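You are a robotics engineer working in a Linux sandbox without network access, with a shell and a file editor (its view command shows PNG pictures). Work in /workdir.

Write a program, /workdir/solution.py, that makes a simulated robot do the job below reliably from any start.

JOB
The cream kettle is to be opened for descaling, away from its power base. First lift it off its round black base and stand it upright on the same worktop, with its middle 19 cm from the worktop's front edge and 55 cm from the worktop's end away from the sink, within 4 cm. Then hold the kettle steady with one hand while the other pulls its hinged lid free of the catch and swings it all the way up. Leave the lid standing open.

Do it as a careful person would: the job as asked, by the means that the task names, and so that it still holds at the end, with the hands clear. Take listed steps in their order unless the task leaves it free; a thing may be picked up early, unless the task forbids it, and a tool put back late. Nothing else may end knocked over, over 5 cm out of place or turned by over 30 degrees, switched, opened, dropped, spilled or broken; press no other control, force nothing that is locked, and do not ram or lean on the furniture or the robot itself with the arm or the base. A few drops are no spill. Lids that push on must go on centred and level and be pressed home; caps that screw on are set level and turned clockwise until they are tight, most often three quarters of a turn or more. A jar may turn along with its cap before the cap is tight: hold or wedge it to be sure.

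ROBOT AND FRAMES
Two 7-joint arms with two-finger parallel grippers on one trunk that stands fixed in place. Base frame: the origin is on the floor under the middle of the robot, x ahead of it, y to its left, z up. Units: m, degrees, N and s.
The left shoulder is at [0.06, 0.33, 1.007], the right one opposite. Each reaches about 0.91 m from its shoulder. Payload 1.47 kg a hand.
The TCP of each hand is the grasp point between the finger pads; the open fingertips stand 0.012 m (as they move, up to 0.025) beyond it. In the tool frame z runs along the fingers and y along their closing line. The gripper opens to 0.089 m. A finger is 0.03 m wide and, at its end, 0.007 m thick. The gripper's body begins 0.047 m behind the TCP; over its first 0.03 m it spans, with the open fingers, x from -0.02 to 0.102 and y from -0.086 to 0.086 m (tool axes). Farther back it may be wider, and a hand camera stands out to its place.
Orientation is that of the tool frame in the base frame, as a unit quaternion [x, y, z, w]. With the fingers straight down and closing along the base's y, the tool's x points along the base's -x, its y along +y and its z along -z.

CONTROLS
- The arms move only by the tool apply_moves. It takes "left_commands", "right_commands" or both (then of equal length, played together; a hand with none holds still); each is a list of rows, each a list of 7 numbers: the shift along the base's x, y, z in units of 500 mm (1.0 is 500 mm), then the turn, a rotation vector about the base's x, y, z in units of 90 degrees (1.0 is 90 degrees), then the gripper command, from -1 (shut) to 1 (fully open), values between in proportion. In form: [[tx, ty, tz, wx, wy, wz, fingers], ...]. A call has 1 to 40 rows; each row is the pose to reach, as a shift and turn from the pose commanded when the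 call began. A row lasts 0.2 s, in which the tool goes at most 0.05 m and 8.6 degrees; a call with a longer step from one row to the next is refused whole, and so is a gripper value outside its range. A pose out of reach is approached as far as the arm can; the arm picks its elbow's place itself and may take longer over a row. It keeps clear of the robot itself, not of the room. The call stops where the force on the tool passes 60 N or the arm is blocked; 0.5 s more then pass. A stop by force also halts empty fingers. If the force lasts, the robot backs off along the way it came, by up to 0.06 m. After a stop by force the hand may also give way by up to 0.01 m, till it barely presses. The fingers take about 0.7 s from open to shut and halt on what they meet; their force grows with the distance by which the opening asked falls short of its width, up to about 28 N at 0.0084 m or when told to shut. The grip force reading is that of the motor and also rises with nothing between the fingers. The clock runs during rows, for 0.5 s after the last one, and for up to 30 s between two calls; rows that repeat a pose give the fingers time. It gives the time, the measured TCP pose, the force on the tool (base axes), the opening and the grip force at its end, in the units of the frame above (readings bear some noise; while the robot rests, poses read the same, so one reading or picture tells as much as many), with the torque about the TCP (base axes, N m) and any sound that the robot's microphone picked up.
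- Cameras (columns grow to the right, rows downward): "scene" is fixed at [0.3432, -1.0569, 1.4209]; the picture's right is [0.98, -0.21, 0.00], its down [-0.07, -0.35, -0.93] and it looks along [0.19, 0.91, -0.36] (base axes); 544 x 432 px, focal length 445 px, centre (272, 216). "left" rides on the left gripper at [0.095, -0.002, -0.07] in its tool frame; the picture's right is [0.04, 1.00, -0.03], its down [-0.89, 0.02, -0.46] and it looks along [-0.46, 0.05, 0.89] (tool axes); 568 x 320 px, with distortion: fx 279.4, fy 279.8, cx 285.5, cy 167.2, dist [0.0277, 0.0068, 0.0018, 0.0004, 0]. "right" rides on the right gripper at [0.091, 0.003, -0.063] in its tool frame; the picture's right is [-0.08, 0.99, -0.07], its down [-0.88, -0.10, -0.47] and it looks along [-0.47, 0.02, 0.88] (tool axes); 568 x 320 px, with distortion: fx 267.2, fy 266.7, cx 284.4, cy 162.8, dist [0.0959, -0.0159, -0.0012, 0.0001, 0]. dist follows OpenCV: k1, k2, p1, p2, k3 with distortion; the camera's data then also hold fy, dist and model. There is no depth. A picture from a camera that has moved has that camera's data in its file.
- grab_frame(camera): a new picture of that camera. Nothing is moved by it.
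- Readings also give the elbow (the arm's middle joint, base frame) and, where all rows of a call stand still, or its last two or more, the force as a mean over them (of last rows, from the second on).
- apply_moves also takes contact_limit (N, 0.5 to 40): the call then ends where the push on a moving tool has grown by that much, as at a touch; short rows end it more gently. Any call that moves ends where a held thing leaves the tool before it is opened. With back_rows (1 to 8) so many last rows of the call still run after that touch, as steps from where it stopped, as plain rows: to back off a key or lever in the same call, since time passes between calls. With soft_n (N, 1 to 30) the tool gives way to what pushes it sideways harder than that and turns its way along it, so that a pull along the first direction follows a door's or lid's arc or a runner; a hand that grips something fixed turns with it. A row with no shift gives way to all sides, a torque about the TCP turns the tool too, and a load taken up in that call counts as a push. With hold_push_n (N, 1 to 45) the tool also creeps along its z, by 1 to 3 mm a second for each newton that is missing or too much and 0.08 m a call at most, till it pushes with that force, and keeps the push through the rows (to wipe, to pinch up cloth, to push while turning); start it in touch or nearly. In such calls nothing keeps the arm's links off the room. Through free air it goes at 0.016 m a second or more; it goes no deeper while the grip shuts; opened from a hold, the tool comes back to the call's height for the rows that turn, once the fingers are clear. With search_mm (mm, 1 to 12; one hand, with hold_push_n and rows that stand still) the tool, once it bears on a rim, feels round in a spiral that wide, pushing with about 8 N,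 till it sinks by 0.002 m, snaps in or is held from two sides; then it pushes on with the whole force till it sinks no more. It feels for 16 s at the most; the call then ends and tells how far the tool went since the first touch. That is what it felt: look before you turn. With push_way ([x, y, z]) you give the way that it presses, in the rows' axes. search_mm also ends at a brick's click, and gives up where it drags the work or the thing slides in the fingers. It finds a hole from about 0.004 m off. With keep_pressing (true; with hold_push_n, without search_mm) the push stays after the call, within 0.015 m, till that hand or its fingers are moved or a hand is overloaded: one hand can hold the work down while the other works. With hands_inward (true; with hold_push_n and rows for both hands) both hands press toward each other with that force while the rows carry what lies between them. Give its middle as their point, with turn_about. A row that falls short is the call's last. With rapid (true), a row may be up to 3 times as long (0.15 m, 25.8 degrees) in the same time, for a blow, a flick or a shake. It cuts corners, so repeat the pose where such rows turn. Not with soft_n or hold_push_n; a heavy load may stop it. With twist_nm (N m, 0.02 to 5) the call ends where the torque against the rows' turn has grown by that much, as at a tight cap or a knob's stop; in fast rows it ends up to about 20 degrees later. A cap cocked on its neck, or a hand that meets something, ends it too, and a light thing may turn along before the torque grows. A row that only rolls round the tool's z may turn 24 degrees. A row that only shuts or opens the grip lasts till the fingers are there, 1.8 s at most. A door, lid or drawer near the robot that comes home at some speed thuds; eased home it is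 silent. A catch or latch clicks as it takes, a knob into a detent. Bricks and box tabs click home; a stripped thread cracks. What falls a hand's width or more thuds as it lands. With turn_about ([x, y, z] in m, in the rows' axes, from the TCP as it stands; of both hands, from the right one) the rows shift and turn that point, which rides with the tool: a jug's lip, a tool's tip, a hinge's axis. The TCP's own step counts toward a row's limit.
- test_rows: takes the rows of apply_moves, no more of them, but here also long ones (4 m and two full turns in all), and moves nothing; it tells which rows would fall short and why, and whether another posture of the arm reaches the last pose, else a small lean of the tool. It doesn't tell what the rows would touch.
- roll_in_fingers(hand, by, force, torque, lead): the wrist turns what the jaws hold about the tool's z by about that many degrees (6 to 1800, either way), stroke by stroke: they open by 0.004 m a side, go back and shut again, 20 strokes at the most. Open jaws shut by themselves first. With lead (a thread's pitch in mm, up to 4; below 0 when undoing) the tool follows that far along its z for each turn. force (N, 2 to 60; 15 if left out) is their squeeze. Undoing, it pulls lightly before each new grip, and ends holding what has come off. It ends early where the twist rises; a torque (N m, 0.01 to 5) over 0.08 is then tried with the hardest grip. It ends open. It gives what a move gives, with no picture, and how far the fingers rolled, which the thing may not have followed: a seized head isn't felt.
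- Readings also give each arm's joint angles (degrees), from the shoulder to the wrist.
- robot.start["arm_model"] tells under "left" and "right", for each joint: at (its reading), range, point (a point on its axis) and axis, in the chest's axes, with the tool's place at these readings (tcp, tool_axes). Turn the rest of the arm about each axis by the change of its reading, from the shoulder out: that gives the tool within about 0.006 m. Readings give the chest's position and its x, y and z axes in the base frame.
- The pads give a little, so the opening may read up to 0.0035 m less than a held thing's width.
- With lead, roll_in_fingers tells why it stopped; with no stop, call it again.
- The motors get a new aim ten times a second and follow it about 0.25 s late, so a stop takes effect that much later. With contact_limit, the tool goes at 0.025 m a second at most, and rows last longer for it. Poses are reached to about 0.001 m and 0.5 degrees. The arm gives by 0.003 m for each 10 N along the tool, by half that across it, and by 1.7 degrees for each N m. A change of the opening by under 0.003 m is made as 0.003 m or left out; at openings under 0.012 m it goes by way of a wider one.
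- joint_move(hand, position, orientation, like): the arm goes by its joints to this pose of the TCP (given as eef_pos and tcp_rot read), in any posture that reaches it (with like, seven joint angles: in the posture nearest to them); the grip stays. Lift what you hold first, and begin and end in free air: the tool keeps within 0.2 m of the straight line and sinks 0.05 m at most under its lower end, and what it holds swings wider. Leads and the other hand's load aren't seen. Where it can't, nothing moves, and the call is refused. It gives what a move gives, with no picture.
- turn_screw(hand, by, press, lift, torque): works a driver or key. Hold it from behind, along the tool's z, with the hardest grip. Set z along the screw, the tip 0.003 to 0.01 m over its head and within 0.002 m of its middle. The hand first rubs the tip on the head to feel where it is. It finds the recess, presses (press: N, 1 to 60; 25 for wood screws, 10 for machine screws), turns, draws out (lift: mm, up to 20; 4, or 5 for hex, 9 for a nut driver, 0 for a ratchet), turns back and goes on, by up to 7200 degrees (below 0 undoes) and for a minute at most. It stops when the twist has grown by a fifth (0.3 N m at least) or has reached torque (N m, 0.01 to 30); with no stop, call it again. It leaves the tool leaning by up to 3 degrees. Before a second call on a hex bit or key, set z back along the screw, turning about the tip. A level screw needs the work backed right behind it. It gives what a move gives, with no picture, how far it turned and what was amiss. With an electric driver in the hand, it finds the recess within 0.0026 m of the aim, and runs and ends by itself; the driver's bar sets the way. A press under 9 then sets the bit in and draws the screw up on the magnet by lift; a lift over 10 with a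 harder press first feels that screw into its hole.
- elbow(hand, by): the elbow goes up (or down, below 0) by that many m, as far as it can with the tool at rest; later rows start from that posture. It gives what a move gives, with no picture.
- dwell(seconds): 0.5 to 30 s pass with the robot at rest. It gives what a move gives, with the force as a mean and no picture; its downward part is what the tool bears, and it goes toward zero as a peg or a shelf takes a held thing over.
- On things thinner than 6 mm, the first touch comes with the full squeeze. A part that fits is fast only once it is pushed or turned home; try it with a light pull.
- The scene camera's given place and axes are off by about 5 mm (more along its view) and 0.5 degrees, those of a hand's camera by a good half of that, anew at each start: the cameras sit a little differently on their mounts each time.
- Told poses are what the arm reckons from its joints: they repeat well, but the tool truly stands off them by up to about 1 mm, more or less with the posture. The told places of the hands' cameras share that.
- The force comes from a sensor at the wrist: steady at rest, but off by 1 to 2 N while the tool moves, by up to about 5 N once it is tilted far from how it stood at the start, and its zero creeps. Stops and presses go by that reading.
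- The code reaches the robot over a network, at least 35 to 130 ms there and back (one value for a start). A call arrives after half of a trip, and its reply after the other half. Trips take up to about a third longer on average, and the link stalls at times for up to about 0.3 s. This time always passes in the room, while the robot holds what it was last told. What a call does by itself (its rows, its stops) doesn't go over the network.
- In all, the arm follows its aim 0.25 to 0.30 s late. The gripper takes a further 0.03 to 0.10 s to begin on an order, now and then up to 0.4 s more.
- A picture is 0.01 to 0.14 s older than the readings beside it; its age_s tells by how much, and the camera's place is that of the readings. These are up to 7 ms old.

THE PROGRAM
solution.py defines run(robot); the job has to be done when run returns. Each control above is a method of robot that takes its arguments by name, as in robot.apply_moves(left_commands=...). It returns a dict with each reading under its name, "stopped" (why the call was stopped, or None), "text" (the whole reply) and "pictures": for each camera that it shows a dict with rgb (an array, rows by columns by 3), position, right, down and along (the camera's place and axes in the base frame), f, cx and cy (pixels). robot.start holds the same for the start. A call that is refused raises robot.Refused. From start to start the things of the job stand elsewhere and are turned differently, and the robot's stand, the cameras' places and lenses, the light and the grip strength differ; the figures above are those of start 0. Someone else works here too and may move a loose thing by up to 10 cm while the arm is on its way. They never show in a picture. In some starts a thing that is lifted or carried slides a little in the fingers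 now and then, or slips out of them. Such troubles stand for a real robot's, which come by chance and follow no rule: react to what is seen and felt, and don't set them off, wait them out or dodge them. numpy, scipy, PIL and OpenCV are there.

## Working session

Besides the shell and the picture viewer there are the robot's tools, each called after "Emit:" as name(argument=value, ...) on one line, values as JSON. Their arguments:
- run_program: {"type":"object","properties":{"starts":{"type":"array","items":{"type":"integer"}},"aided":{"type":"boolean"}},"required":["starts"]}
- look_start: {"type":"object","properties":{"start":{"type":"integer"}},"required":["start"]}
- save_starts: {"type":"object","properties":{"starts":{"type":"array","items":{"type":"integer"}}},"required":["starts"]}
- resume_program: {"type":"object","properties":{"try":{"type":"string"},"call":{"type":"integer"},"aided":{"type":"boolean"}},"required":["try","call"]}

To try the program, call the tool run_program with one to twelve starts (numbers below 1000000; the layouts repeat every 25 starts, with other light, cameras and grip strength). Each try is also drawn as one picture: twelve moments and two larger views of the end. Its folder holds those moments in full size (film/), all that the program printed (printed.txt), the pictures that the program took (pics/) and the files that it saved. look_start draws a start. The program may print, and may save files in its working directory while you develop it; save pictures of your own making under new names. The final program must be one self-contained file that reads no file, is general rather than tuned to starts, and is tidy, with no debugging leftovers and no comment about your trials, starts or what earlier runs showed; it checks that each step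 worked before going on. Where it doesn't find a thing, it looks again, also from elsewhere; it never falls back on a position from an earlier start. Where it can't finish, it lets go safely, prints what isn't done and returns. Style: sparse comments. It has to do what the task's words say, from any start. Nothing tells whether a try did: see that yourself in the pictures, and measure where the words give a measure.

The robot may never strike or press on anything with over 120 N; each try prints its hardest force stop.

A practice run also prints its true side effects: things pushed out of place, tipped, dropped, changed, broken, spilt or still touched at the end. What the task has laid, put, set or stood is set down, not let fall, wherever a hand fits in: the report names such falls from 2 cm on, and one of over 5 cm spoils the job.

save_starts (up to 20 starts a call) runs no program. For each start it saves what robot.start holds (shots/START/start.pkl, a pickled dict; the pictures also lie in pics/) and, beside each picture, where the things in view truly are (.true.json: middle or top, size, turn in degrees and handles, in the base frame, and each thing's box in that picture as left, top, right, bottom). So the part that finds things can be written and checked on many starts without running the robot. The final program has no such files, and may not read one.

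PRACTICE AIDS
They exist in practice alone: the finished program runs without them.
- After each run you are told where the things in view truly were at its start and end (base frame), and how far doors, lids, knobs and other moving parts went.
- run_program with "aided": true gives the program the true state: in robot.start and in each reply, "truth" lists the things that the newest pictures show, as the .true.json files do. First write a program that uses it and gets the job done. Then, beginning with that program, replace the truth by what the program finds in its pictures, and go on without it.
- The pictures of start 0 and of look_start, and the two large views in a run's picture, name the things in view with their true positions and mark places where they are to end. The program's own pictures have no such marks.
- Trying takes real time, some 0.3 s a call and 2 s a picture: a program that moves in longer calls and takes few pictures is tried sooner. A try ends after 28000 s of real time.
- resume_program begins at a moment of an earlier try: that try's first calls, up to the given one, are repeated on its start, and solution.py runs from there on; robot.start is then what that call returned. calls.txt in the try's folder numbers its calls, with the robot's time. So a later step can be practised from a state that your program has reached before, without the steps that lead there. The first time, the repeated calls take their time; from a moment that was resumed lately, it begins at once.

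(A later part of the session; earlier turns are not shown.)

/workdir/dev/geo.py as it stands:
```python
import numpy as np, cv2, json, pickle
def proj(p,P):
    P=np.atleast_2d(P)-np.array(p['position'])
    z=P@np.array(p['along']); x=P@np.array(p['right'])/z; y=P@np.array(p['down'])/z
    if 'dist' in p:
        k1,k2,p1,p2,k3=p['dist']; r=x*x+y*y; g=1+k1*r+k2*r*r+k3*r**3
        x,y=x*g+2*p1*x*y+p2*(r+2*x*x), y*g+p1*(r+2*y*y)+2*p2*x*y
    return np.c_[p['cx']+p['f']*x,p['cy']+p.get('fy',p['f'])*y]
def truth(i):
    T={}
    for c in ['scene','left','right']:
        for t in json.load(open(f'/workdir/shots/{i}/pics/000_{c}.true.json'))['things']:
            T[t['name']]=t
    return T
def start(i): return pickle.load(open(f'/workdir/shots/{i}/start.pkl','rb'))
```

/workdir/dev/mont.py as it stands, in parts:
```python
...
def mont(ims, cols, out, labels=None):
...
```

View /workdir/dev/a.png

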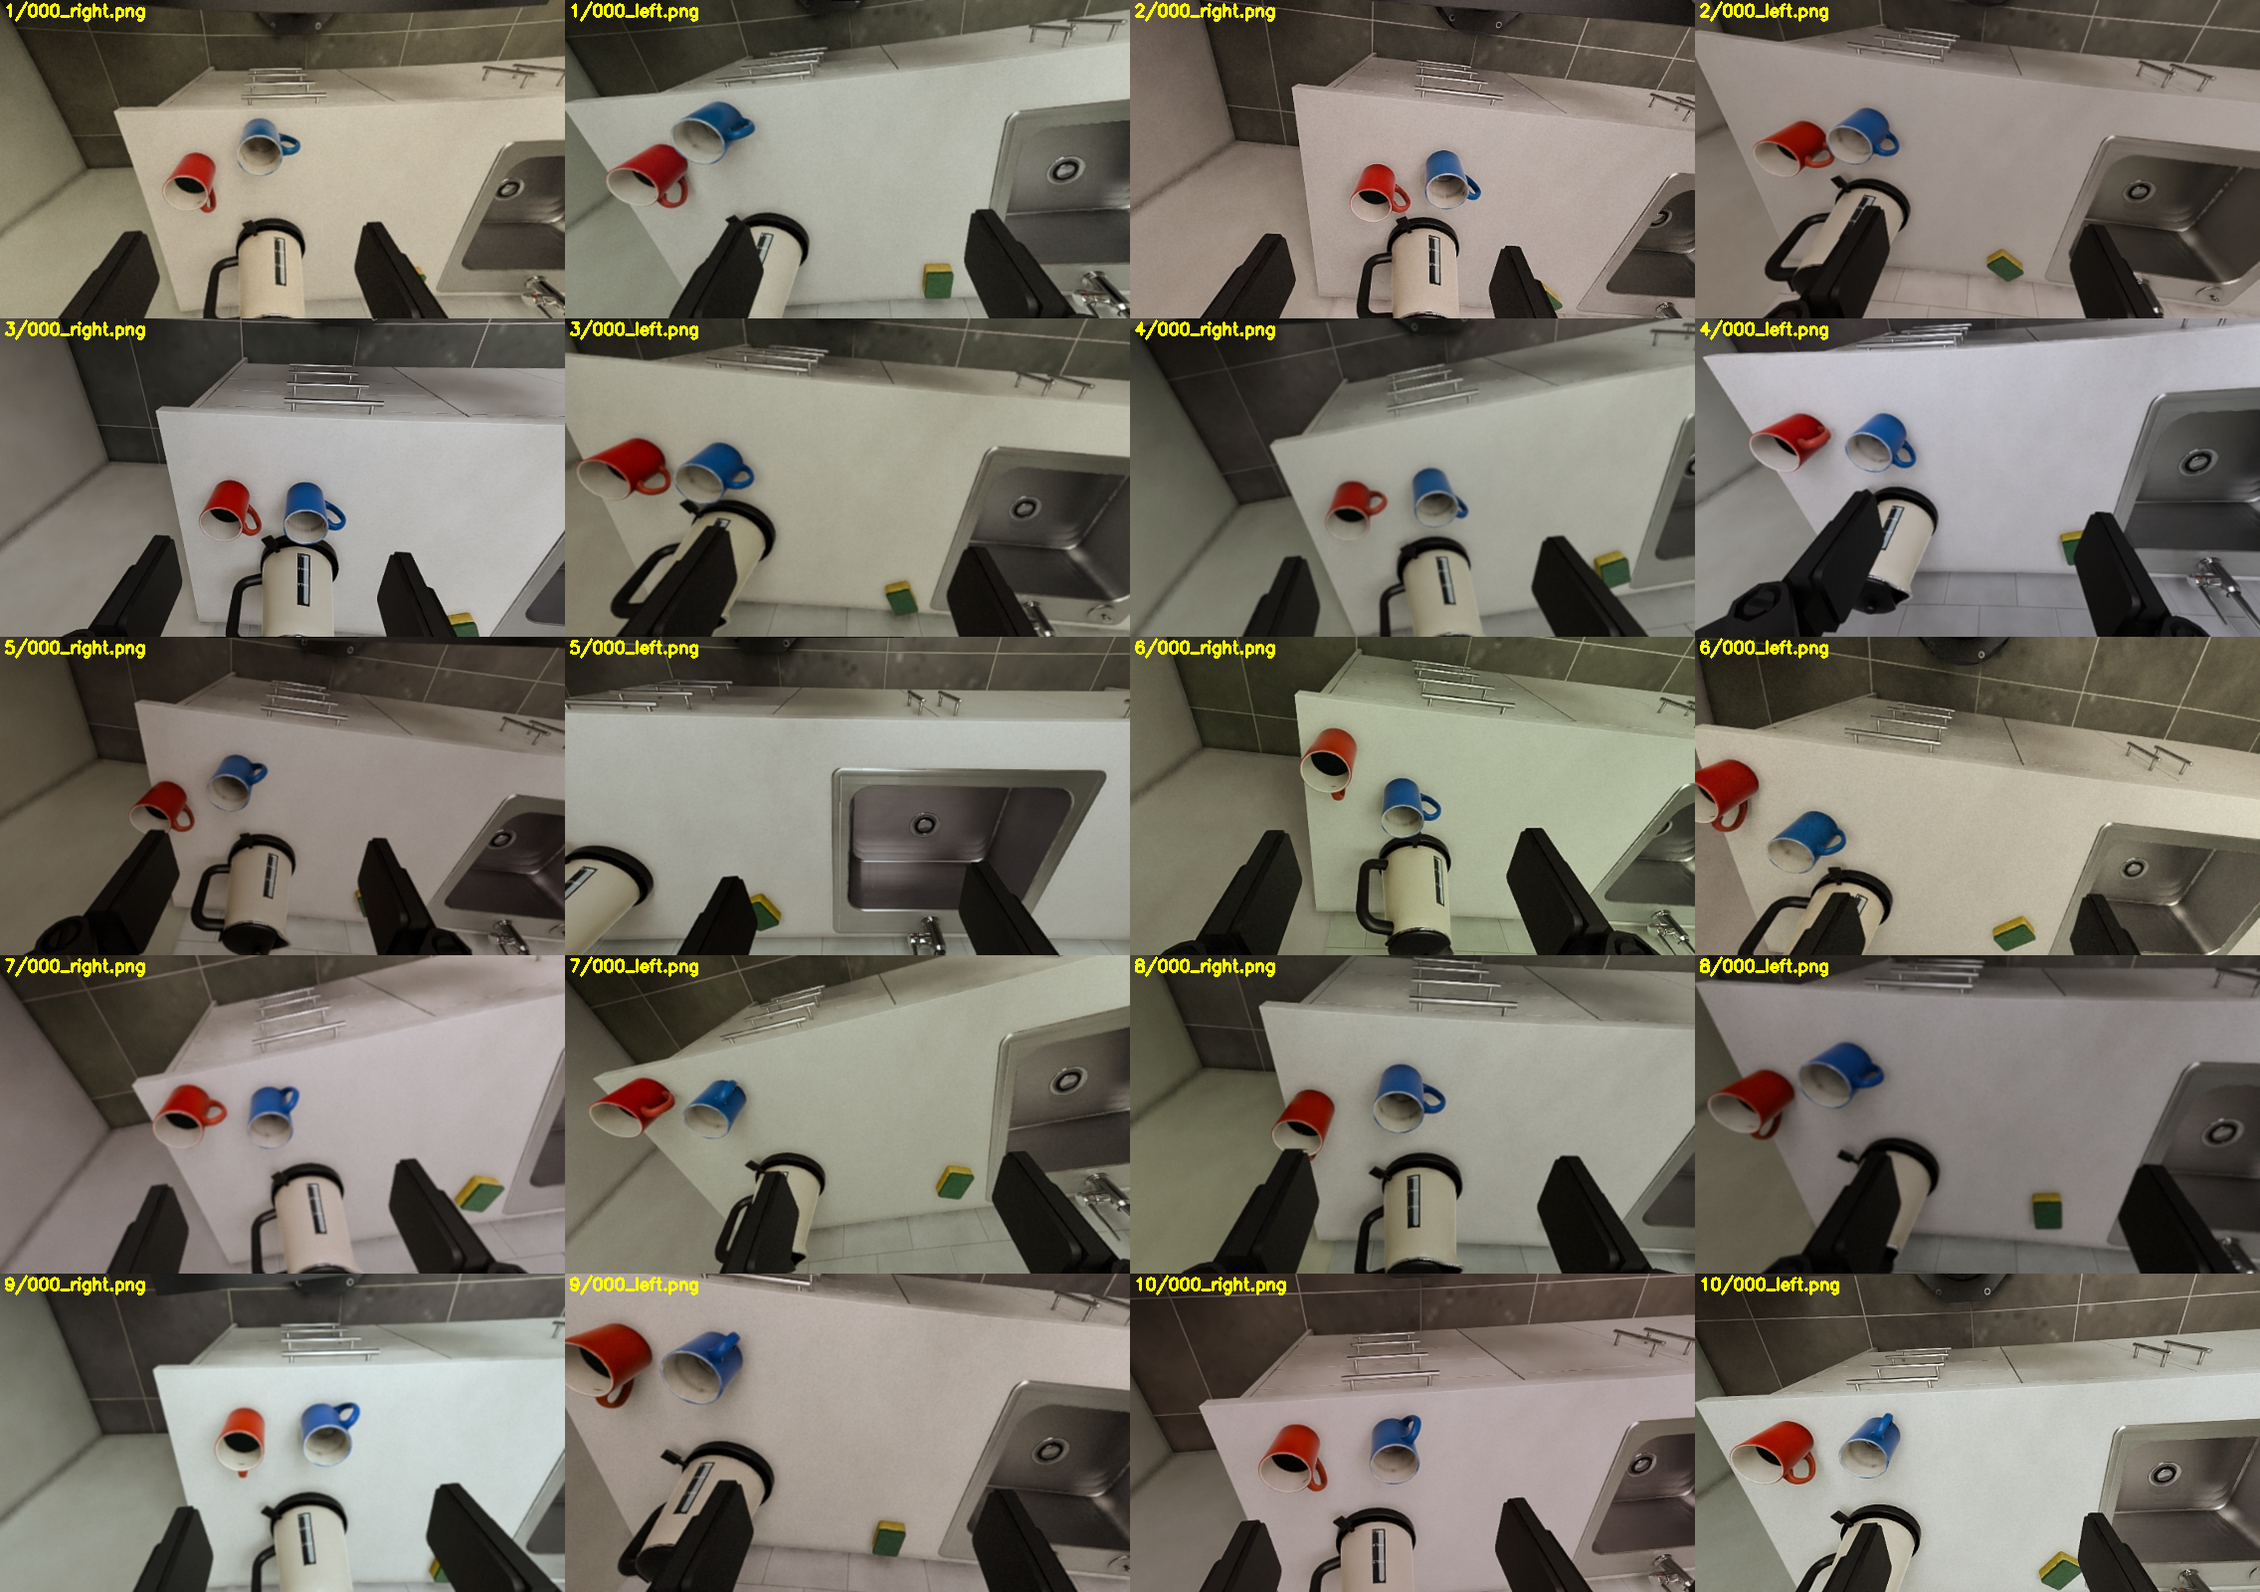

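View /workdir/dev/b.png

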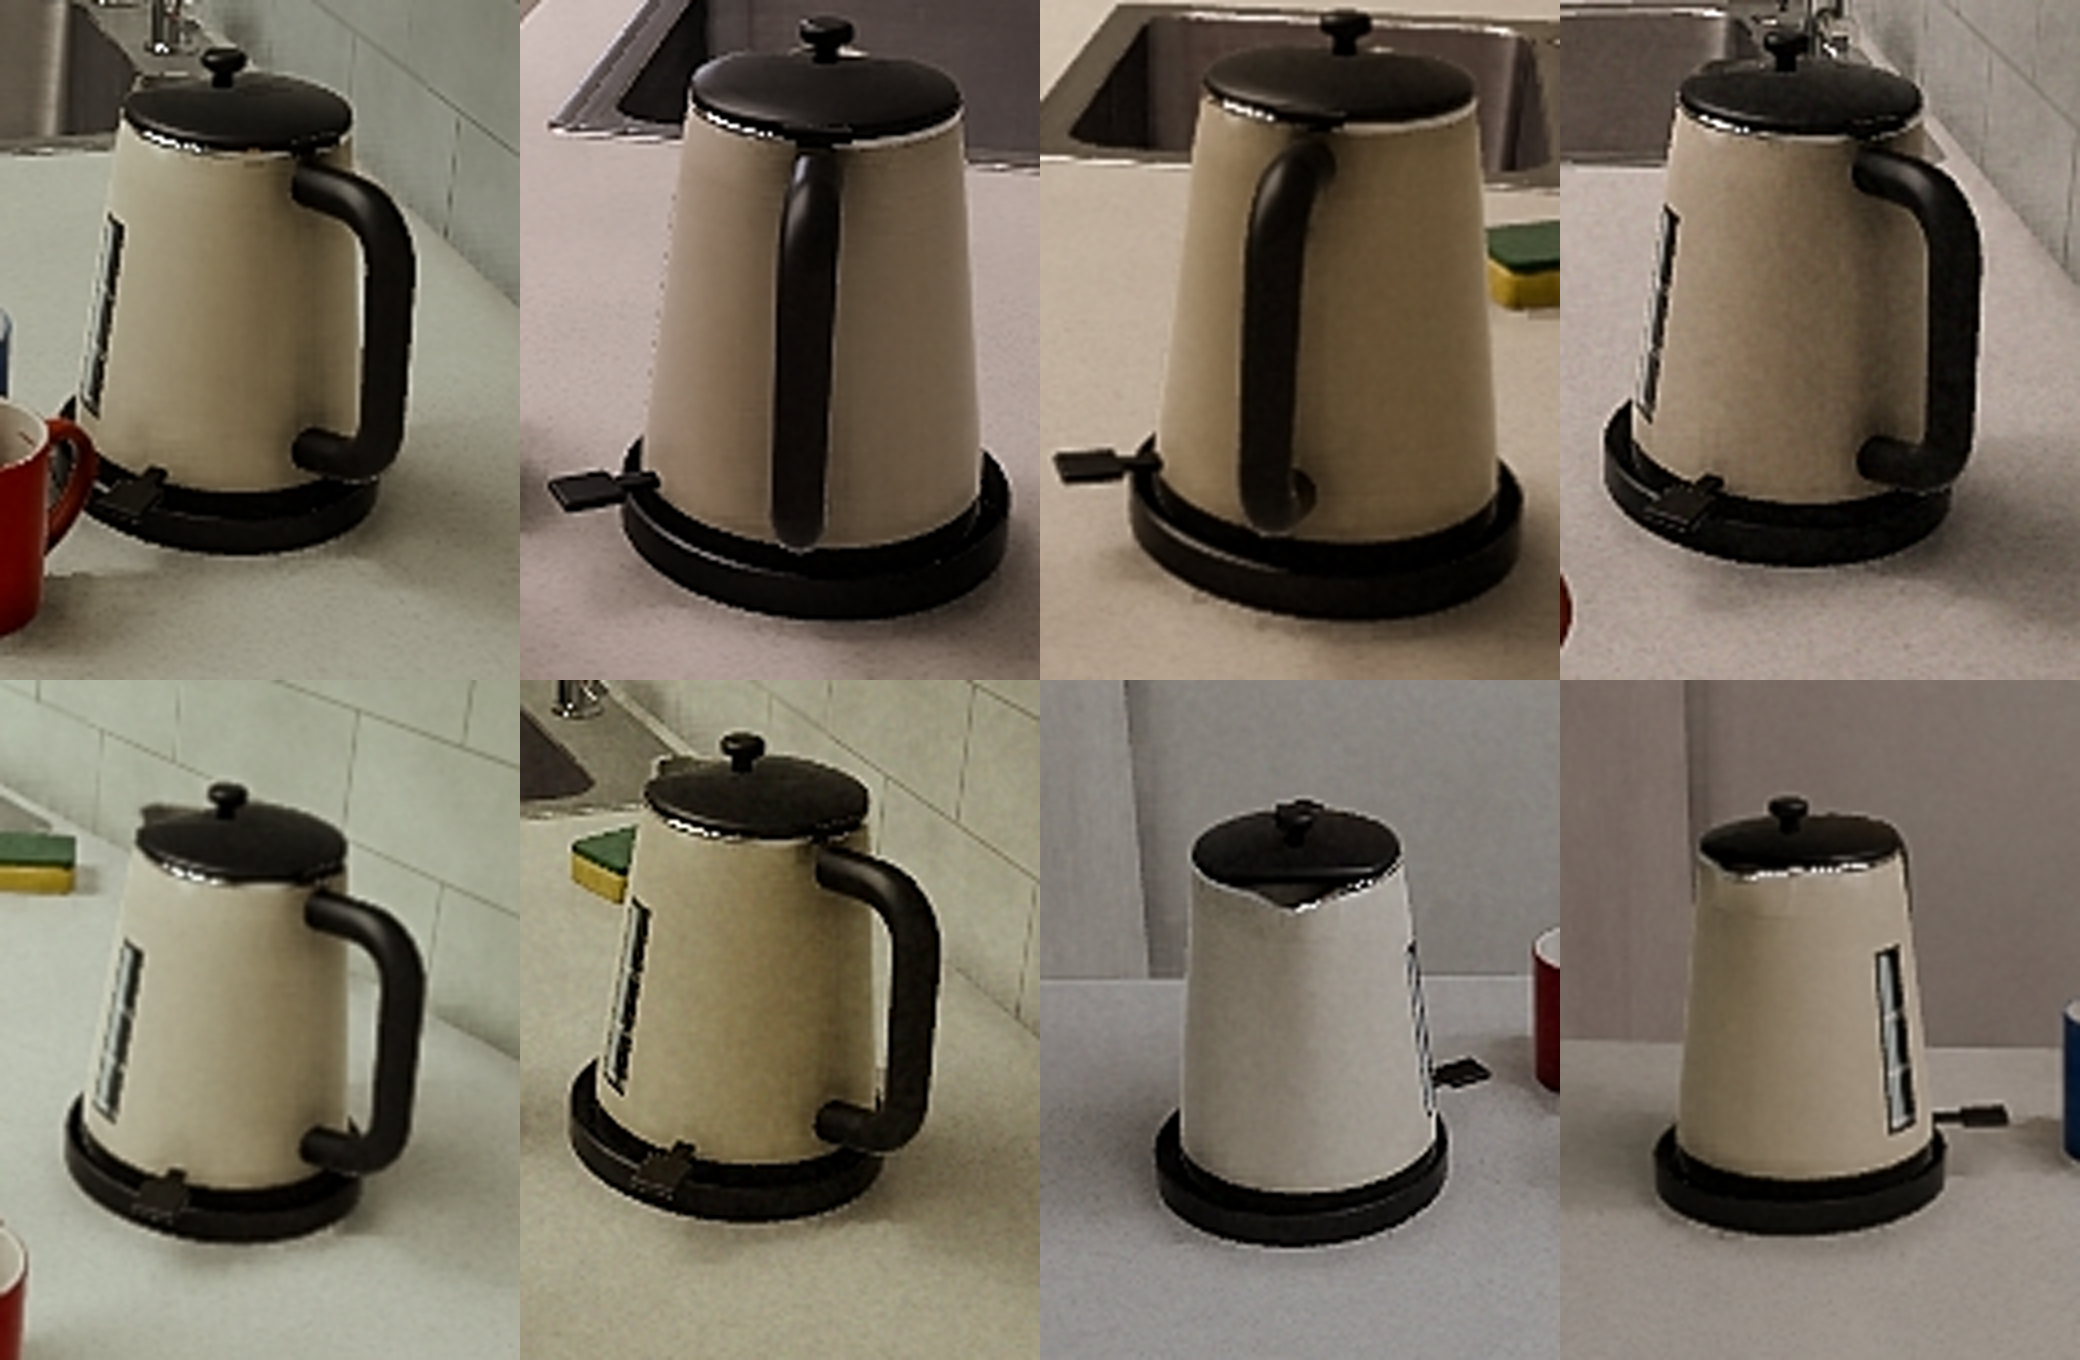

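```bash
cd /workdir && cat >> dev/geo.py <<'E'
def wframe(T):
    w=T['right worktop']; a=np.radians(w['yaw']); u=np.array([np.cos(a),np.sin(a),0]); v=np.array([-np.sin(a),np.cos(a),0])
    o=np.array(w['top'])+u*w['size'][0]/2-v*w['size'][1]/2
    return o,np.array([v,-u,[0,0,1]])   # depth, along, up
def ray(p,uv):
    uv=np.atleast_2d(uv).astype(float)
    K=np.array([[p['f'],0,p['cx']],[0,p.get('fy',p['f']),p['cy']],[0,0,1]])
    n=cv2.undistortPoints(uv[:,None],K,np.array(p.get('dist',np.zeros(5)),float))[:,0]
    return np.array(p['along'])+n[:,:1]*np.array(p['right'])+n[:,1:]*np.array(p['down'])
def line(im,p,a,b,s=1,col=(0,255,0)):
    P=np.linspace(a,b,40); P=P[(P-p['position'])@p['along']>0.05]
    if len(P)>1: cv2.polylines(im,[np.round((proj(p,P)+0.5)*s-0.5).astype(np.int32)],False,col,1)
def ortho(p,o,ex,ey,nx,ny,res):
    X,Y=np.meshgrid(np.arange(nx)*res,np.arange(ny)*res)
    P=o+X.reshape(-1,1)*ex+Y.reshape(-1,1)*ey
    uv=proj(p,P).astype(np.float32).reshape(ny,nx,2)
    return cv2.remap(p['rgb'][:,:,::-1].copy(),uv,None,cv2.INTER_CUBIC)
E
python3 - <<'E'
import sys; sys.path.insert(0,'dev')
from geo import *; from mont import mont
ims=[]
for i,c in [(0,'scene'),(1,'scene'),(12,'scene'),(0,'right')]:
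    p=start(i)['pictures'][c]; o,A=wframe(truth(i))
    im=cv2.resize(p['rgb'][:,:,::-1],None,fx=1.7,fy=1.7,interpolation=cv2.INTER_CUBIC)
    W=lambda *x:o+np.array(x)@A
    L=lambda a,b,col=(0,255,0):line(im,p,W(*a),W(*b),1.7,col)
    L((0,0,0),(0,.747,0));L((0,0,0),(.596,0,0));L((.596,0,0),(.596,.747,0));L((0,.747,0),(.596,.747,0))
    for h in [0.52]:
        L((.26,0,h),(.26,.747,h),(0,0,255));L((.26,0,h),(.596,0,h),(0,0,255));L((.596,0,h),(.596,.747,h),(0,0,255));L((.26,0.747,h),(.596,.747,h),(0,0,255))
    ims.append(im)
mont(ims,2,'dev/b.png')
E
```

```text
(no output)
```

View /workdir/dev/b.png

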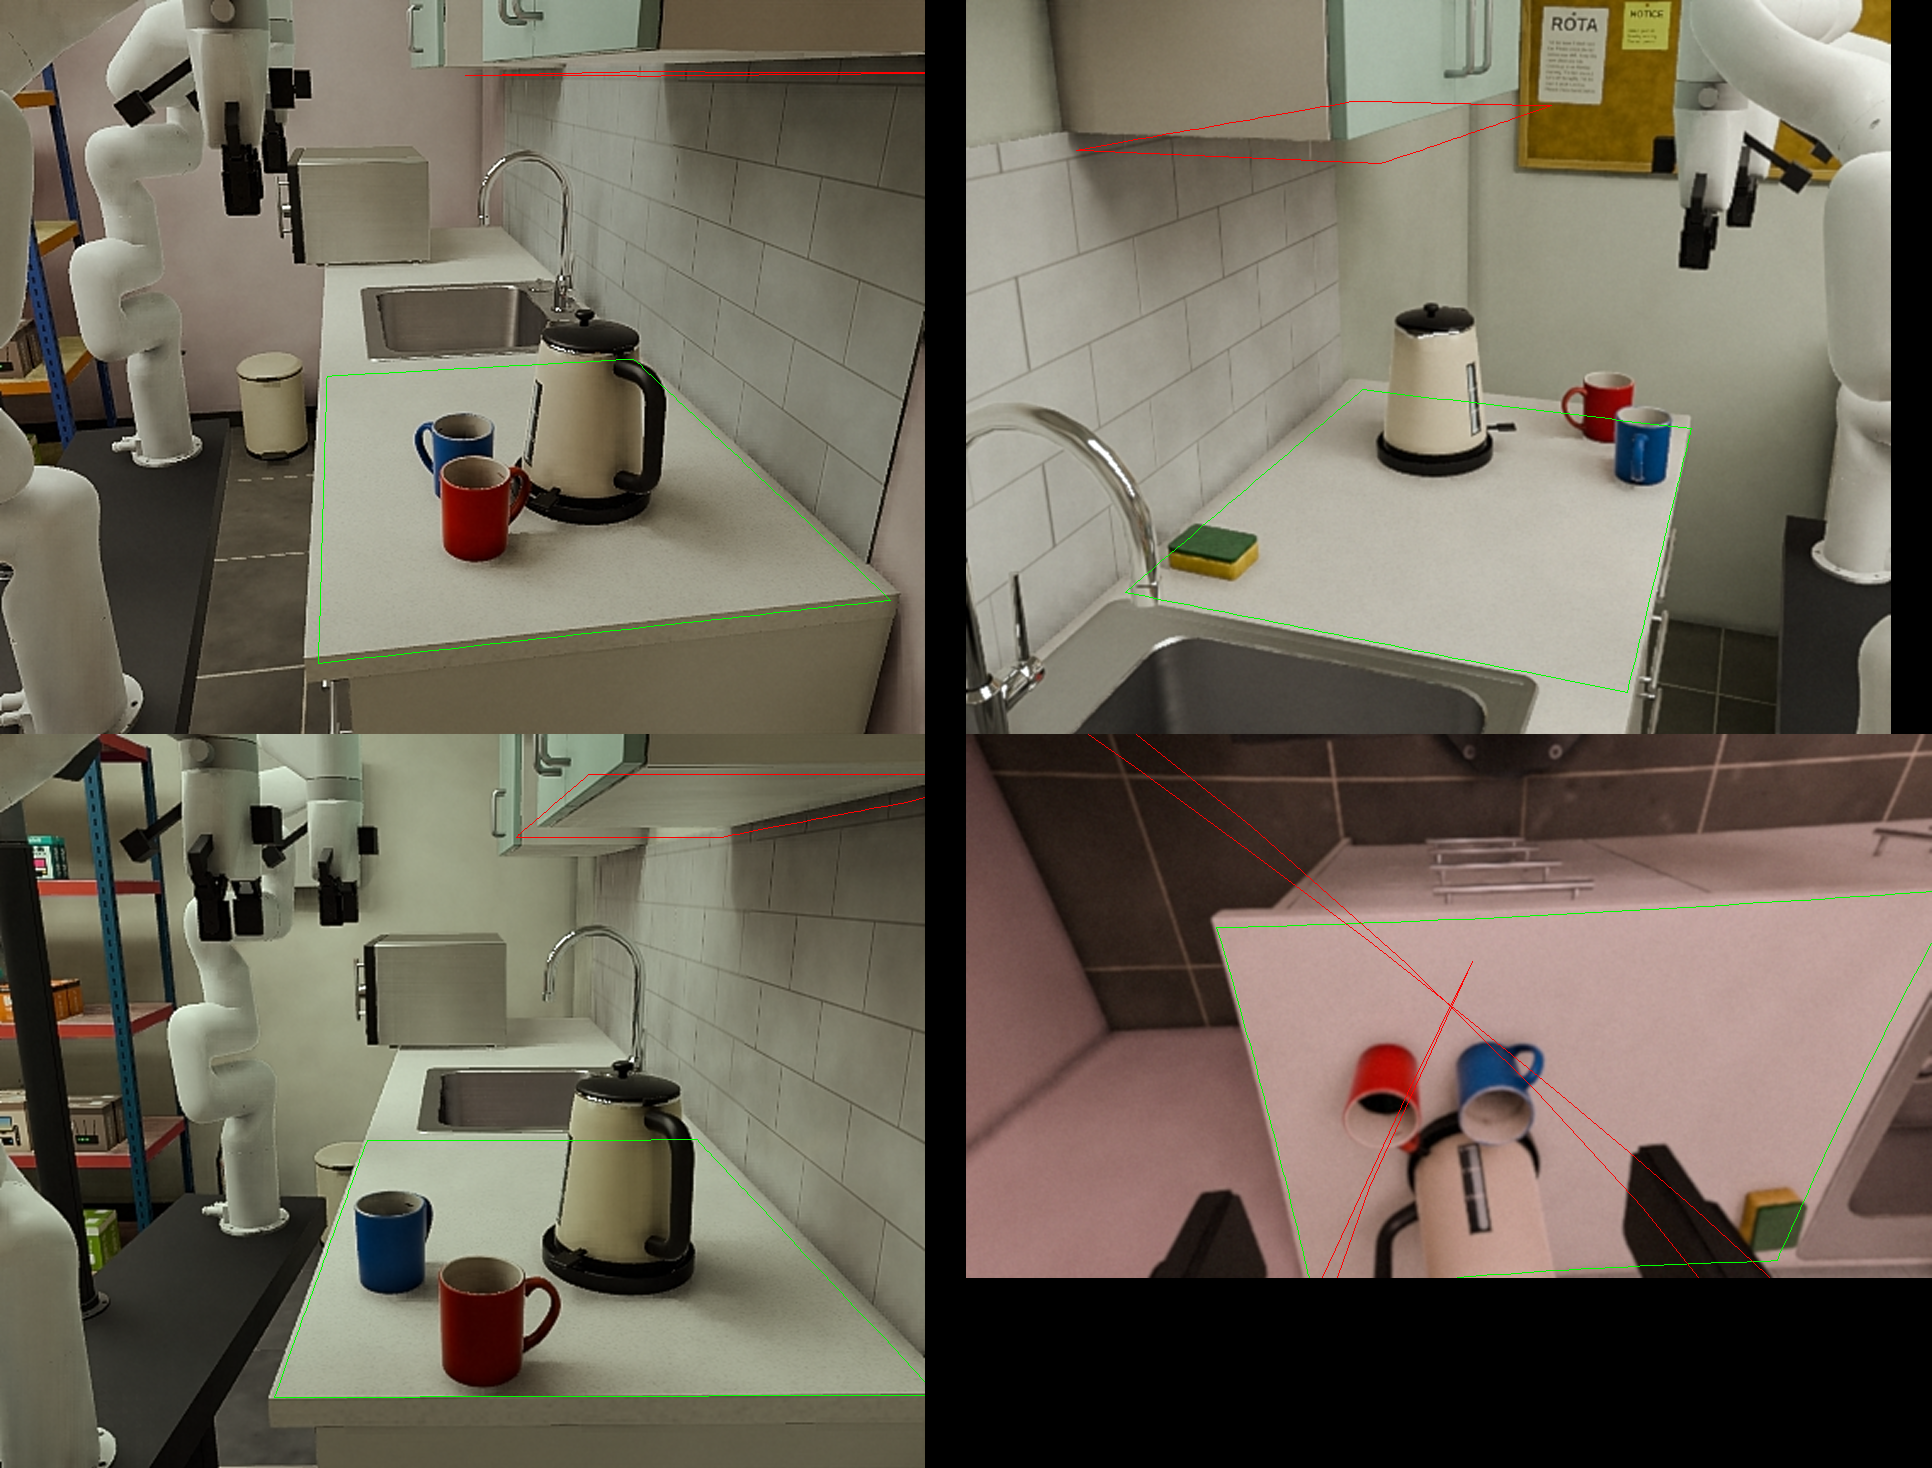

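```bash
cd /workdir && cat > dev/kin.py <<'E'
import numpy as np
from scipy.spatial.transform import Rotation as Rot
from scipy.optimize import least_squares
class Kin:
    def __init__(s,st,h):
        m=st['arm_model'][h]; s.at=np.array(m['at']); s.rng=np.array(m['range']); s.pt=np.array(m['point'])+st['chest position']; s.ax=np.array(m['axis']); s.ax/=np.linalg.norm(s.ax,axis=1)[:,None]
        s.tcp=np.array(m['tcp'])+st['chest position']; s.R=np.array(m['tool_axes']).T
    def fk(s,q):
        R=np.eye(3); t=np.zeros(3); P=[];A=[]
        for i in range(7):
            P.append(R@s.pt[i]+t); A.append(R@s.ax[i])
            r=Rot.from_rotvec(s.ax[i]*np.radians(q[i]-s.at[i])).as_matrix()
            t=t+R@(s.pt[i]-r@s.pt[i]); R=R@r
        return R@s.tcp+t,R@s.R,np.array(P),np.array(A)
    def ik(s,p,R,q,n=60):
        q=np.array(q,float)
        for _ in range(n):
            a,B,P,A=s.fk(q); e=np.r_[p-a,0.3*Rot.from_matrix(R@B.T).as_rotvec()]
            if np.linalg.norm(e)<2e-4: break
            J=np.r_[np.cross(A,a-P).T,0.3*A.T]
            d=J.T@np.linalg.solve(J@J.T+1e-4*np.eye(6),e); d*=min(1,0.2/np.abs(d).max())
            q=np.clip(q+np.degrees(d),s.rng[:,0],s.rng[:,1])
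        return q,np.linalg.norm(e)
def aim(yaw,pitch,roll=0):
    """tool z toward yaw, pitched down; roll 0 = camera on top"""
    y,p=np.radians([yaw,pitch]); z=np.array([np.cos(y)*np.cos(p),np.sin(y)*np.cos(p),-np.sin(p)]); x=np.array([np.cos(y)*np.sin(p),np.sin(y)*np.sin(p),np.cos(p)])
    return np.c_[x,np.cross(z,x),z]@Rot.from_euler('z',roll,degrees=True).as_matrix()
E
python3 - <<'E'
import sys; sys.path.insert(0,'dev')
from geo import *; from kin import *
np.set_printoptions(precision=2,suppress=True,linewidth=200)
for i in range(15):
    s=start(i); print(i,s['left_joint angles'],s['right_joint angles'], s['left_tcp_rot'], s['right_tcp_rot'])
for i in [0,5,6,11]:
    s=start(i); T=truth(i); K=Kin(s,'right'); h=np.array(T['kettle']['handles'][0]); yaw=T['kettle']['yaw']
    for off,pitch in [(90,0),(90,20),(90,40),(120,20),(180,20),(180,50),(180,80)]:
        q,e=K.ik(h+[0,0,.02],aim(yaw+off,pitch),[0,0,0,60,0,-10,0],200)
        print(i,off,pitch,q.round(),round(e,3),K.fk(q)[2][3])
for i in range(15):
    s=start(i)
    for h in ['left','right']:
        p=s['pictures'][h]; R=Rot.from_quat(s[h+'_tcp_rot']).as_matrix()
        print(i,h,(p['position']-s[h+'_eef_pos'])@R*100,p['along']@R,p['f'],p['rgb'].shape,end=' | ')
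    print()
E
```

```text
0 [35.4, -0.6, 11.0, 57.3, 0.2, 123.3, -133.6] [70.0, -30.4, -24.2, 79.4, -15.3, 127.9, -140.7] [0.002, 1.0, 0.0, 0.0] [0.0, 1.0, -0.002, 0.0]
1 [37.1, -2.7, 7.0, 57.8, 0.4, 125.0, -135.6] [48.3, -17.6, -6.4, 72.5, -2.4, 124.9, -139.1] [0.0, 1.0, 0.0, 0.0] [0.001, 1.0, 0.0, 0.001]
2 [41.8, 4.7, 8.0, 51.4, -0.7, 123.9, -130.5] [82.4, -35.5, -26.7, 80.5, -20.0, 130.4, -133.1] [-0.001, 1.0, 0.0, 0.0] [0.0, 1.0, -0.001, -0.001]
3 [33.2, -4.3, 10.2, 60.7, 0.9, 123.5, -136.1] [53.9, -25.5, -9.5, 79.2, -5.1, 126.0, -137.7] [-0.001, 1.0, 0.0, 0.0] [0.001, 1.0, 0.0, 0.0]
4 [44.2, -0.5, 2.2, 56.9, 0.0, 123.6, -133.7] [59.0, -20.5, -12.7, 69.2, -5.9, 130.7, -136.9] [0.001, 1.0, 0.0, 0.0] [-0.001, 1.0, 0.0, 0.0]
5 [-68.9, -28.1, 33.6, 72.6, 19.7, 129.6, 154.4] [57.4, -26.1, -11.2, 78.5, -6.1, 127.0, -136.3] [0.0, 1.0, 0.001, 0.0] [0.0, 1.0, 0.0, 0.0]
6 [33.6, -2.8, 11.6, 61.2, 0.7, 121.6, -134.4] [79.7, -32.8, -27.3, 80.2, -18.5, 128.1, -135.5] [0.0, 1.0, 0.0, 0.0] [-0.001, 1.0, 0.0, 0.0]
7 [34.4, -9.3, 6.6, 67.3, 1.3, 121.9, -138.4] [55.5, -23.5, -10.4, 79.1, -5.0, 123.9, -136.8] [-0.001, 1.0, -0.001, 0.0] [0.0, 1.0, 0.0, 0.0]
8 [48.8, 6.6, -0.8, 45.8, 0.1, 127.6, -132.0] [60.7, -24.4, -12.9, 76.7, -6.7, 127.0, -135.2] [0.0, 1.0, 0.0, 0.0] [0.0, 1.0, 0.0, 0.001]
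9 [34.0, -2.1, 11.2, 58.9, 0.5, 123.1, -134.6] [56.0, -28.2, -10.3, 81.5, -6.0, 126.2, -136.6] [0.001, 1.0, 0.0, 0.0] [0.0, 1.0, 0.0, 0.0]
10 [52.4, 6.4, -4.5, 47.3, 0.6, 126.3, -131.8] [55.3, -20.9, -10.5, 75.9, -4.7, 124.7, -137.0] [0.001, 1.0, 0.0, 0.0] [0.002, 1.0, -0.002, 0.0]
11 [28.3, -0.5, 17.7, 56.6, 0.3, 123.9, -133.8] [48.2, -16.9, -7.0, 67.0, -2.7, 129.7, -140.2] [-0.001, 1.0, -0.001, 0.0] [0.0, 1.0, 0.0, 0.0]
12 [33.7, -8.0, 6.9, 63.7, 1.2, 124.2, -138.7] [46.8, -23.4, -6.1, 77.1, -3.0, 126.2, -140.4] [0.0, 1.0, 0.0, 0.0] [0.001, 1.0, -0.001, 0.0]
13 [35.2, 6.7, 17.8, 49.8, -2.5, 123.8, -128.4] [57.1, -26.4, -11.0, 82.0, -5.9, 123.9, -136.1] [-0.001, 1.0, 0.0, 0.0] [0.0, 1.0, 0.0, 0.0]
14 [38.4, -3.7, 6.4, 61.6, 0.5, 122.1, -135.0] [57.4, -21.9, -11.5, 78.2, -5.1, 123.2, -136.1] [0.0, 1.0, 0.0, 0.0] [0.001, 1.0, 0.0, 0.0]
0 90 0 [ 18.  39. -43. 114. -32. -74.  39.] 0.0 [ 0.27 -0.3   1.21]
0 90 20 [ 110.  -32. -115.  123.  -33.  -20.   -5.] 0.0 [ 0.17 -0.48  1.24]
0 90 40 [ 112.  -20. -111.  115.    2.   10.  -28.] 0.0 [ 0.15 -0.42  1.27]
0 120 20 [101. -80. -85. 107. -41.  28. -42.] 0.0 [ 0.17 -0.6   1.06]
0 180 20 [ 146.  -76. -105.   26.   -0.  114.  -92.] 0.056 [ 0.33 -0.45  1.07]
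0 180 50 [ 155.  -61. -134.   25.   -1.  111. -101.] 0.042 [ 0.32 -0.41  1.12]
0 180 80 [ 172.  -56. -167.   19.   -2.  108. -108.] 0.013 [ 0.33 -0.36  1.13]
5 90 0 [-15.  18.  22. 140.  20. -70. -14.] 0.0 [ 0.2  -0.35  1.27]
5 90 20 [-43.   3.  53. 138.  39. -36. -28.] 0.0 [ 0.12 -0.33  1.3 ]
5 90 40 [-49.  -9.  44. 132. -14.   5.  24.] 0.0 [ 0.08 -0.3   1.3 ]
5 120 20 [ 82. -32. -91. 139. -29. -20. -12.] 0.0 [ 0.09 -0.49  1.25]
5 180 20 [103. -89. -74.  92. -27.  70. -64.] 0.0 [ 0.18 -0.6   1.02]
5 180 50 [107. -51. -94.  85. -14.  75. -71.] 0.0 [ 0.18 -0.54  1.19]
5 180 80 [ 129.  -32. -118.   76.  -18.   84.  -69.] 0.0 [ 0.21 -0.44  1.24]
6 90 0 [-23.  46.  55. 113.  38. -90. -49.] 0.0 [ 0.29 -0.38  1.19]
6 90 20 [-95. -49.  97. 128.  39.  -9.  18.] 0.0 [ 0.13 -0.11  1.2 ]
6 90 40 [-94. -29.  92. 121.   2.  15.  37.] 0.0 [ 0.12 -0.19  1.26]
6 120 20 [  4.   7.  -5. 136.  -5. -33.   4.] 0.0 [ 0.15 -0.33  1.29]
6 180 20 [101. -87. -80. 106. -36.  44. -52.] 0.0 [ 0.17 -0.61  1.03]
6 180 50 [109. -43. -99.  95.  -9.  55. -59.] 0.0 [ 0.18 -0.51  1.22]
6 180 80 [ 35.  37. -61.  70.  42.  88. -82.] 0.0 [ 0.25 -0.26  1.23]
11 90 0 [ 11.  45. -27.  95. -32. -60.  38.] 0.0 [ 0.3  -0.31  1.18]
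11 90 20 [ 23.  46. -53.  83. -63. -51.  80.] 0.0 [ 0.29 -0.28  1.19]
11 90 40 [ 145.  -31. -136.   94.   -9.   16.  -17.] 0.0 [ 0.23 -0.4   1.24]
11 120 20 [123. -82. -86.  86. -43.  32. -42.] 0.0 [ 0.26 -0.54  1.05]
11 180 20 [ 159.  -78. -107.   16.   -1.  111.  -91.] 0.114 [ 0.35 -0.39  1.05]
11 180 50 [ 167.  -67. -137.   14.   -2.  108.  -99.] 0.101 [ 0.35 -0.36  1.09]
11 180 80 [ 174.  -53. -167.   29.   -2.   97. -104.] 0.087 [ 0.32 -0.35  1.14]
0 left [ 9.47 -0.27 -6.96] [-0.46  0.05  0.89] 279.4 (320, 568, 3) | 0 right [ 8.96  0.28 -6.31] [-0.47  0.02  0.88] 267.2 (320, 568, 3) | 
1 left [ 8.44  0.25 -6.71] [-0.49 -0.05  0.87] 265.5 (320, 568, 3) | 1 right [ 8.74  0.31 -6.53] [-0.48  0.06  0.88] 242.4 (320, 568, 3) | 
2 left [ 9.22 -0.4  -6.84] [-0.52 -0.01  0.85] 244.2 (320, 568, 3) | 2 right [ 9.14  0.46 -6.91] [-0.49  0.03  0.87] 253.6 (320, 568, 3) | 
3 left [ 8.49 -0.34 -6.66] [-0.5   0.03  0.87] 260.7 (320, 568, 3) | 3 right [ 9.4  -0.03 -6.86] [-0.52 -0.04  0.85] 281.5 (320, 568, 3) | 
4 left [ 8.53  0.02 -6.87] [-0.57 -0.01  0.82] 250.4 (320, 568, 3) | 4 right [ 8.74 -0.56 -6.38] [-0.49  0.01  0.87] 277.3 (320, 568, 3) | 
5 left [ 8.72  0.09 -6.71] [-0.49 -0.02  0.87] 261.6 (320, 568, 3) | 5 right [ 8.54  0.37 -6.49] [-0.55  0.01  0.84] 245.9 (320, 568, 3) | 
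6 left [ 9.2   0.01 -6.45] [-0.47  0.04  0.88] 262.2 (320, 568, 3) | 6 right [ 8.4  -0.09 -6.82] [-0.56  0.03  0.83] 269.5 (320, 568, 3) | 
7 left [ 9.15 -0.37 -6.57] [-0.57 -0.07  0.82] 253.8 (320, 568, 3) | 7 right [ 9.36  0.1  -6.85] [-0.54  0.02  0.84] 273.7 (320, 568, 3) | 
8 left [ 8.5  -0.58 -6.74] [-0.55 -0.06  0.83] 283.2 (320, 568, 3) | 8 right [ 8.73 -0.55 -6.9 ] [-0.59  0.03  0.81] 299.8 (320, 568, 3) | 
9 left [ 9.01 -0.28 -6.36] [-0.58 -0.01  0.82] 294.4 (320, 568, 3) | 9 right [ 8.22 -0.2  -6.37] [-0.49 -0.04  0.87] 272.7 (320, 568, 3) | 
10 left [ 9.51 -0.41 -6.93] [-0.45 -0.    0.89] 261.5 (320, 568, 3) | 10 right [ 9.11 -0.14 -6.81] [-0.51  0.07  0.86] 290.2 (320, 568, 3) | 
11 left [ 8.52  0.37 -6.81] [-0.51 -0.05  0.86] 262.7 (320, 568, 3) | 11 right [ 8.47  0.13 -6.79] [-0.46  0.04  0.89] 258.9 (320, 568, 3) | 
12 left [ 9.04 -0.3  -6.76] [-0.45  0.06  0.89] 277.2 (320, 568, 3) | 12 right [ 8.4   0.48 -6.5 ] [-0.58  0.02  0.82] 253.7 (320, 568, 3) | 
13 left [ 8.7   0.5  -6.54] [-0.57 -0.03  0.82] 247.1 (320, 568, 3) | 13 right [ 8.08 -0.45 -6.32] [-0.58  0.07  0.81] 252.1 (320, 568, 3) | 
14 left [ 9.36 -0.29 -6.65] [-0.55 -0.01  0.83] 301.3 (320, 568, 3) | 14 right [ 9.16 -0.6  -6.57] [-0.53  0.05  0.85] 252.7 (320, 568, 3) | 
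```

```bash
cd /workdir && cat > dev/lib0.py <<'E'
import pickle
np.set_printoptions(precision=4,suppress=True,linewidth=200)
class Rig:
    def __init__(s,robot):
        s.r=robot; s.last=robot.start; s.grip={h:(1.0 if robot.start[h+'_finger_force']<5 else -1.0) for h in('left','right')}; s.T={}; s.note(robot.start); s.log=[]
    def note(s,o):
        if 'left_eef_pos' in o: s.last=o
        for t in o.get('truth',[]) if isinstance(o.get('truth',[]),list) else o['truth']['things']: s.T[t['name']]=t
        return o
    def pose(s,h): return np.array(s.last[h+'_eef_pos']),Rot.from_quat(s.last[h+'_tcp_rot']).as_matrix()
    def show(s,h,tag=''):
        o=s.last; print(tag,h,'t',o['t'],'p',o[h+'_eef_pos'],'F',o[h+'_ft_force'],'M',o[h+'_moment'],'open',o[h+'_opening'],o[h+'_finger_force'],'q',o[h+'_joint angles'],'stop',o['stopped'],list(o.get('pictures',{})),[l for l in o['text'].split('\n') if 'sound' in l or 'heard' in l])
    def move(s,h,p=None,R=None,grip=None,step=0.03,turn=7,hold=0,**kw):
        p0,R0=s.pose(h); p=p0 if p is None else np.array(p); R=R0 if R is None else R
        if grip is not None: s.grip[h]=grip
        w=Rot.from_matrix(R@R0.T).as_rotvec(degrees=True)
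        n=int(max(1,np.ceil(np.linalg.norm(p-p0)/step),np.ceil(np.linalg.norm(w)/turn)))
        rows=[[*((p-p0)*k/n/0.5),*(w*k/n/90),s.grip[h]] for k in range(1,n+1)]; rows+=rows[-1:]*hold
        o=s.note(s.r.apply_moves(**{h+'_commands':np.array(rows[:40]).tolist()},**kw)); s.show(h,'move')
        if n>40 and not o['stopped']: return s.move(h,p,R,None,step,turn,hold,**kw)
        return o
    def jm(s,h,p,R,like=None):
        kw={} if like is None else {'like':[float(x) for x in like]}
        o=s.note(s.r.joint_move(hand=h,position=[float(x) for x in p],orientation=Rot.from_matrix(R).as_quat().tolist(),**kw)); s.show(h,'jm'); return o
    def pic(s,c):
        o=s.note(s.r.grab_frame(camera=c)); s.log.append(o); pickle.dump(s.log,open('log.pkl','wb')); return o['pictures'][c]
E
cat > dev/m1.py <<'E'
def run(robot):
    g=Rig(robot); print(robot.start['truth'])
    k=g.T['kettle']; h=np.array(k['handles'][0]); yaw=k['yaw']
    g.jm('right',[0.36,-0.3,1.25],aim(0,45),[0,-50,0,130,0,50,0])
    print(g.last['text'])
    g.pic('right'); print(g.log[-1]['text'], g.log[-1].keys()); g.pic('scene')
    g.move('right',[0.45,-0.28,1.18],aim(0,10)); print(g.last['text']); g.pic('right')
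    R=aim(yaw+90,0)
    g.move('right',h+[0,0,0.06]-0.16*R[:,2]-0.06*R[:,1],R); g.pic('right'); g.pic('scene')
    R=aim(yaw+90,20)
    g.move('right',h+[0,0,0.02]-0.1*R[:,2],R,grip=0.2); g.pic('right'); g.pic('scene')
    g.jm('left',[0.38,0.2,1.25],aim(-45,45),[20,-50,0,130,0,50,0]); g.pic('left')
    g.move('left',[0.55,-0.02,1.15],aim(-60,5)); g.pic('left')
    g.move('left',[0.6,-0.05,1.0],aim(-60,0)); g.pic('left');g.pic('scene')
    g.move('left',[0.6,-0.05,1.2],aim(-60,20))
    g.move('left',[0.63,-0.15,1.19],aim(-50,20)); g.pic('left');g.pic('scene')
E
cat dev/kin.py dev/lib0.py dev/m1.py > solution.py
```

```text
(no output)
```

Emit:
run_program(starts=[0], aided=true)

```text
start 0: the program ran to its end; ended at 26 s after 22 calls; force stops 0; side effects: none; picture: runs/002_start0/film.png
truly, at the start (base frame, m): kettle middle [0.686, -0.264, 1.02], turned -73.0 degrees; right worktop top [0.644, -0.116, 0.906], turned -93.0 degrees; kettle lid middle [0.679, -0.237, 1.121], turned to -0.0 degrees (shut 0.0, open 82.0); mug middle [0.529, -0.324, 0.953], turned 19.0 degrees; mug middle [0.511, -0.197, 0.953], turned 134.0 degrees
truly, at the end (base frame, m): kettle middle [0.686, -0.264, 1.02], turned -73.0 degrees; kettle lid middle [0.679, -0.237, 1.121], turned to -0.0 degrees (shut 0.0, open 82.0); kettle switch middle [0.601, -0.315, 0.944], turned to 0.0 degrees (shut 0.0, open 14.0); mug middle [0.529, -0.324, 0.953], turned 19.0 degrees; kettle base middle [0.678, -0.234, 0.917], turned -74.0 degrees; mug middle [0.511, -0.197, 0.953], turned 134.0 degrees
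truly, parts that move: kettle lid turns from 0 (shut) to 82 (open) degrees: -0 at the start, -0 to -0 on the way, -0 at the end; kettle switch turns from 0 (shut) to 14 (open) degrees: 0 at the start, 0 to 0 on the way, 0 at the end; top drawer slides from 0 (shut) to 475 (open) mm: 0 at the start, 0 to 0 on the way, 0 at the end; second drawer slides from 0 (shut) to 475 (open) mm: 0 at the start, 0 to 0 on the way, 0 at the end
gles: [-62.5, -42.4, 20.5, 105.3, -136.8, -78.7, 143.0]
right_elbow: [0.0021, -0.1794, 1.257]
chest position: [-0.0001, -0.0001, 1.0071]
chest axes: [[1.0, 0.0, 0.0], [0.0, 1.0, 0.0], [0.0, 0.0, 1.0]]
taken dict_keys(['stopped', 'text', 'taken', 'truth', 'pictures'])
move right t 9.0 p [0.4502, -0.2804, 1.1807] F [0.0, 0.0, 0.9] M [-0.01, 0.11, -0.03] open 0.0887 0.1 q [-26.9, -54.7, 10.0, 158.7, -74.1, -23.0, 77.2] stop None [] []
t: 9.0
left_eef_pos: [0.3137, 0.0611, 1.3063]
left_tcp_rot: [0.002, 1.0, 0.0, 0.0]
left_ft_force: [0.1, 0.2, -0.1]
left_moment: [-0.04, 0.02, -0.01]
left_opening: 0.0887
left_finger_force: 0.1
left_joint angles: [35.5, -0.6, 11.0, 57.3, 0.2, 123.2, -133.6]
left_elbow: [0.094, 0.294, 1.2999]
right_eef_pos: [0.4502, -0.2804, 1.1807]
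right_tcp_rot: [0.767, 0.002, 0.641, 0.002]
right_ft_force: [0.0, 0.0, 0.9]
right_moment: [-0.01, 0.11, -0.03]
right_opening: 0.0887
right_finger_force: 0.1
right_joint angles: [-26.9, -54.7, 10.0, 158.7, -74.1, -23.0, 77.2]
right_elbow: [-0.1229, -0.2268, 1.2188]
right joints allow a turn about the tool's z of: [240.0, -280.0]
chest position: [-0.0001, -0.0002, 1.0071]
chest axes: [[1.0, 0.0, 0.0], [0.0, 1.0, 0.0001], [0.0, -0.0001, 1.0]]
move right t 10.8 p [0.5421, -0.3432, 1.0951] F [-0.5, 0.0, 1.2] M [-0.02, 0.16, -0.04] open 0.0887 0.0 q [-53.4, 1.2, 30.6, 153.7, -42.9, -70.5, 16.5] stop None [] []
move right t 12.2 p [0.6235, -0.382, 1.0888] F [-0.4, 0.0, 0.9] M [-0.02, 0.09, 0.0] open 0.0527 0.2 q [-54.5, 5.5, 27.8, 126.6, -74.2, -41.0, 48.7] stop None [] []
jm left t 15.4 p [0.3801, 0.2002, 1.2501] F [-0.5, 0.6, -0.3] M [-0.11, -0.03, -0.02] open 0.0887 0.1 q [38.2, -52.5, -15.0, 128.6, 3.2, 60.2, -21.0] stop None [] []
move left t 18.1 p [0.5499, -0.0207, 1.1501] F [-0.8, 0.7, -0.7] M [-0.12, 0.01, 0.02] open 0.0887 0.0 q [127.3, -55.8, -76.9, 133.1, 11.0, -22.1, -64.3] stop None [] []
move left t 21.0 p [0.594, -0.0475, 1.0193] F [-0.8, 0.6, -0.9] M [-0.16, -0.01, 0.06] open 0.0887 0.0 q [142.1, -81.5, -94.2, 127.1, -9.2, -29.6, -74.4] stop stopped in row 6 (left hand): the arm was blocked (forearm on something outside); the commanded pose is now the measured one [] []
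move left t 23.2 p [0.6, -0.0492, 1.2] F [-0.4, 0.7, -0.5] M [-0.11, 0.0, 0.0] open 0.0887 0.1 q [132.0, -28.6, -86.8, 109.5, 18.2, 7.1, -49.6] stop None [] []
move left t 25.7 p [0.6309, -0.1505, 1.1889] F [-0.6, 0.8, -0.3] M [-0.09, 0.01, -0.01] open 0.0887 0.0 q [175.3, -28.4, -129.2, 91.9, -31.9, 0.8, 9.0] stop None [] []
```

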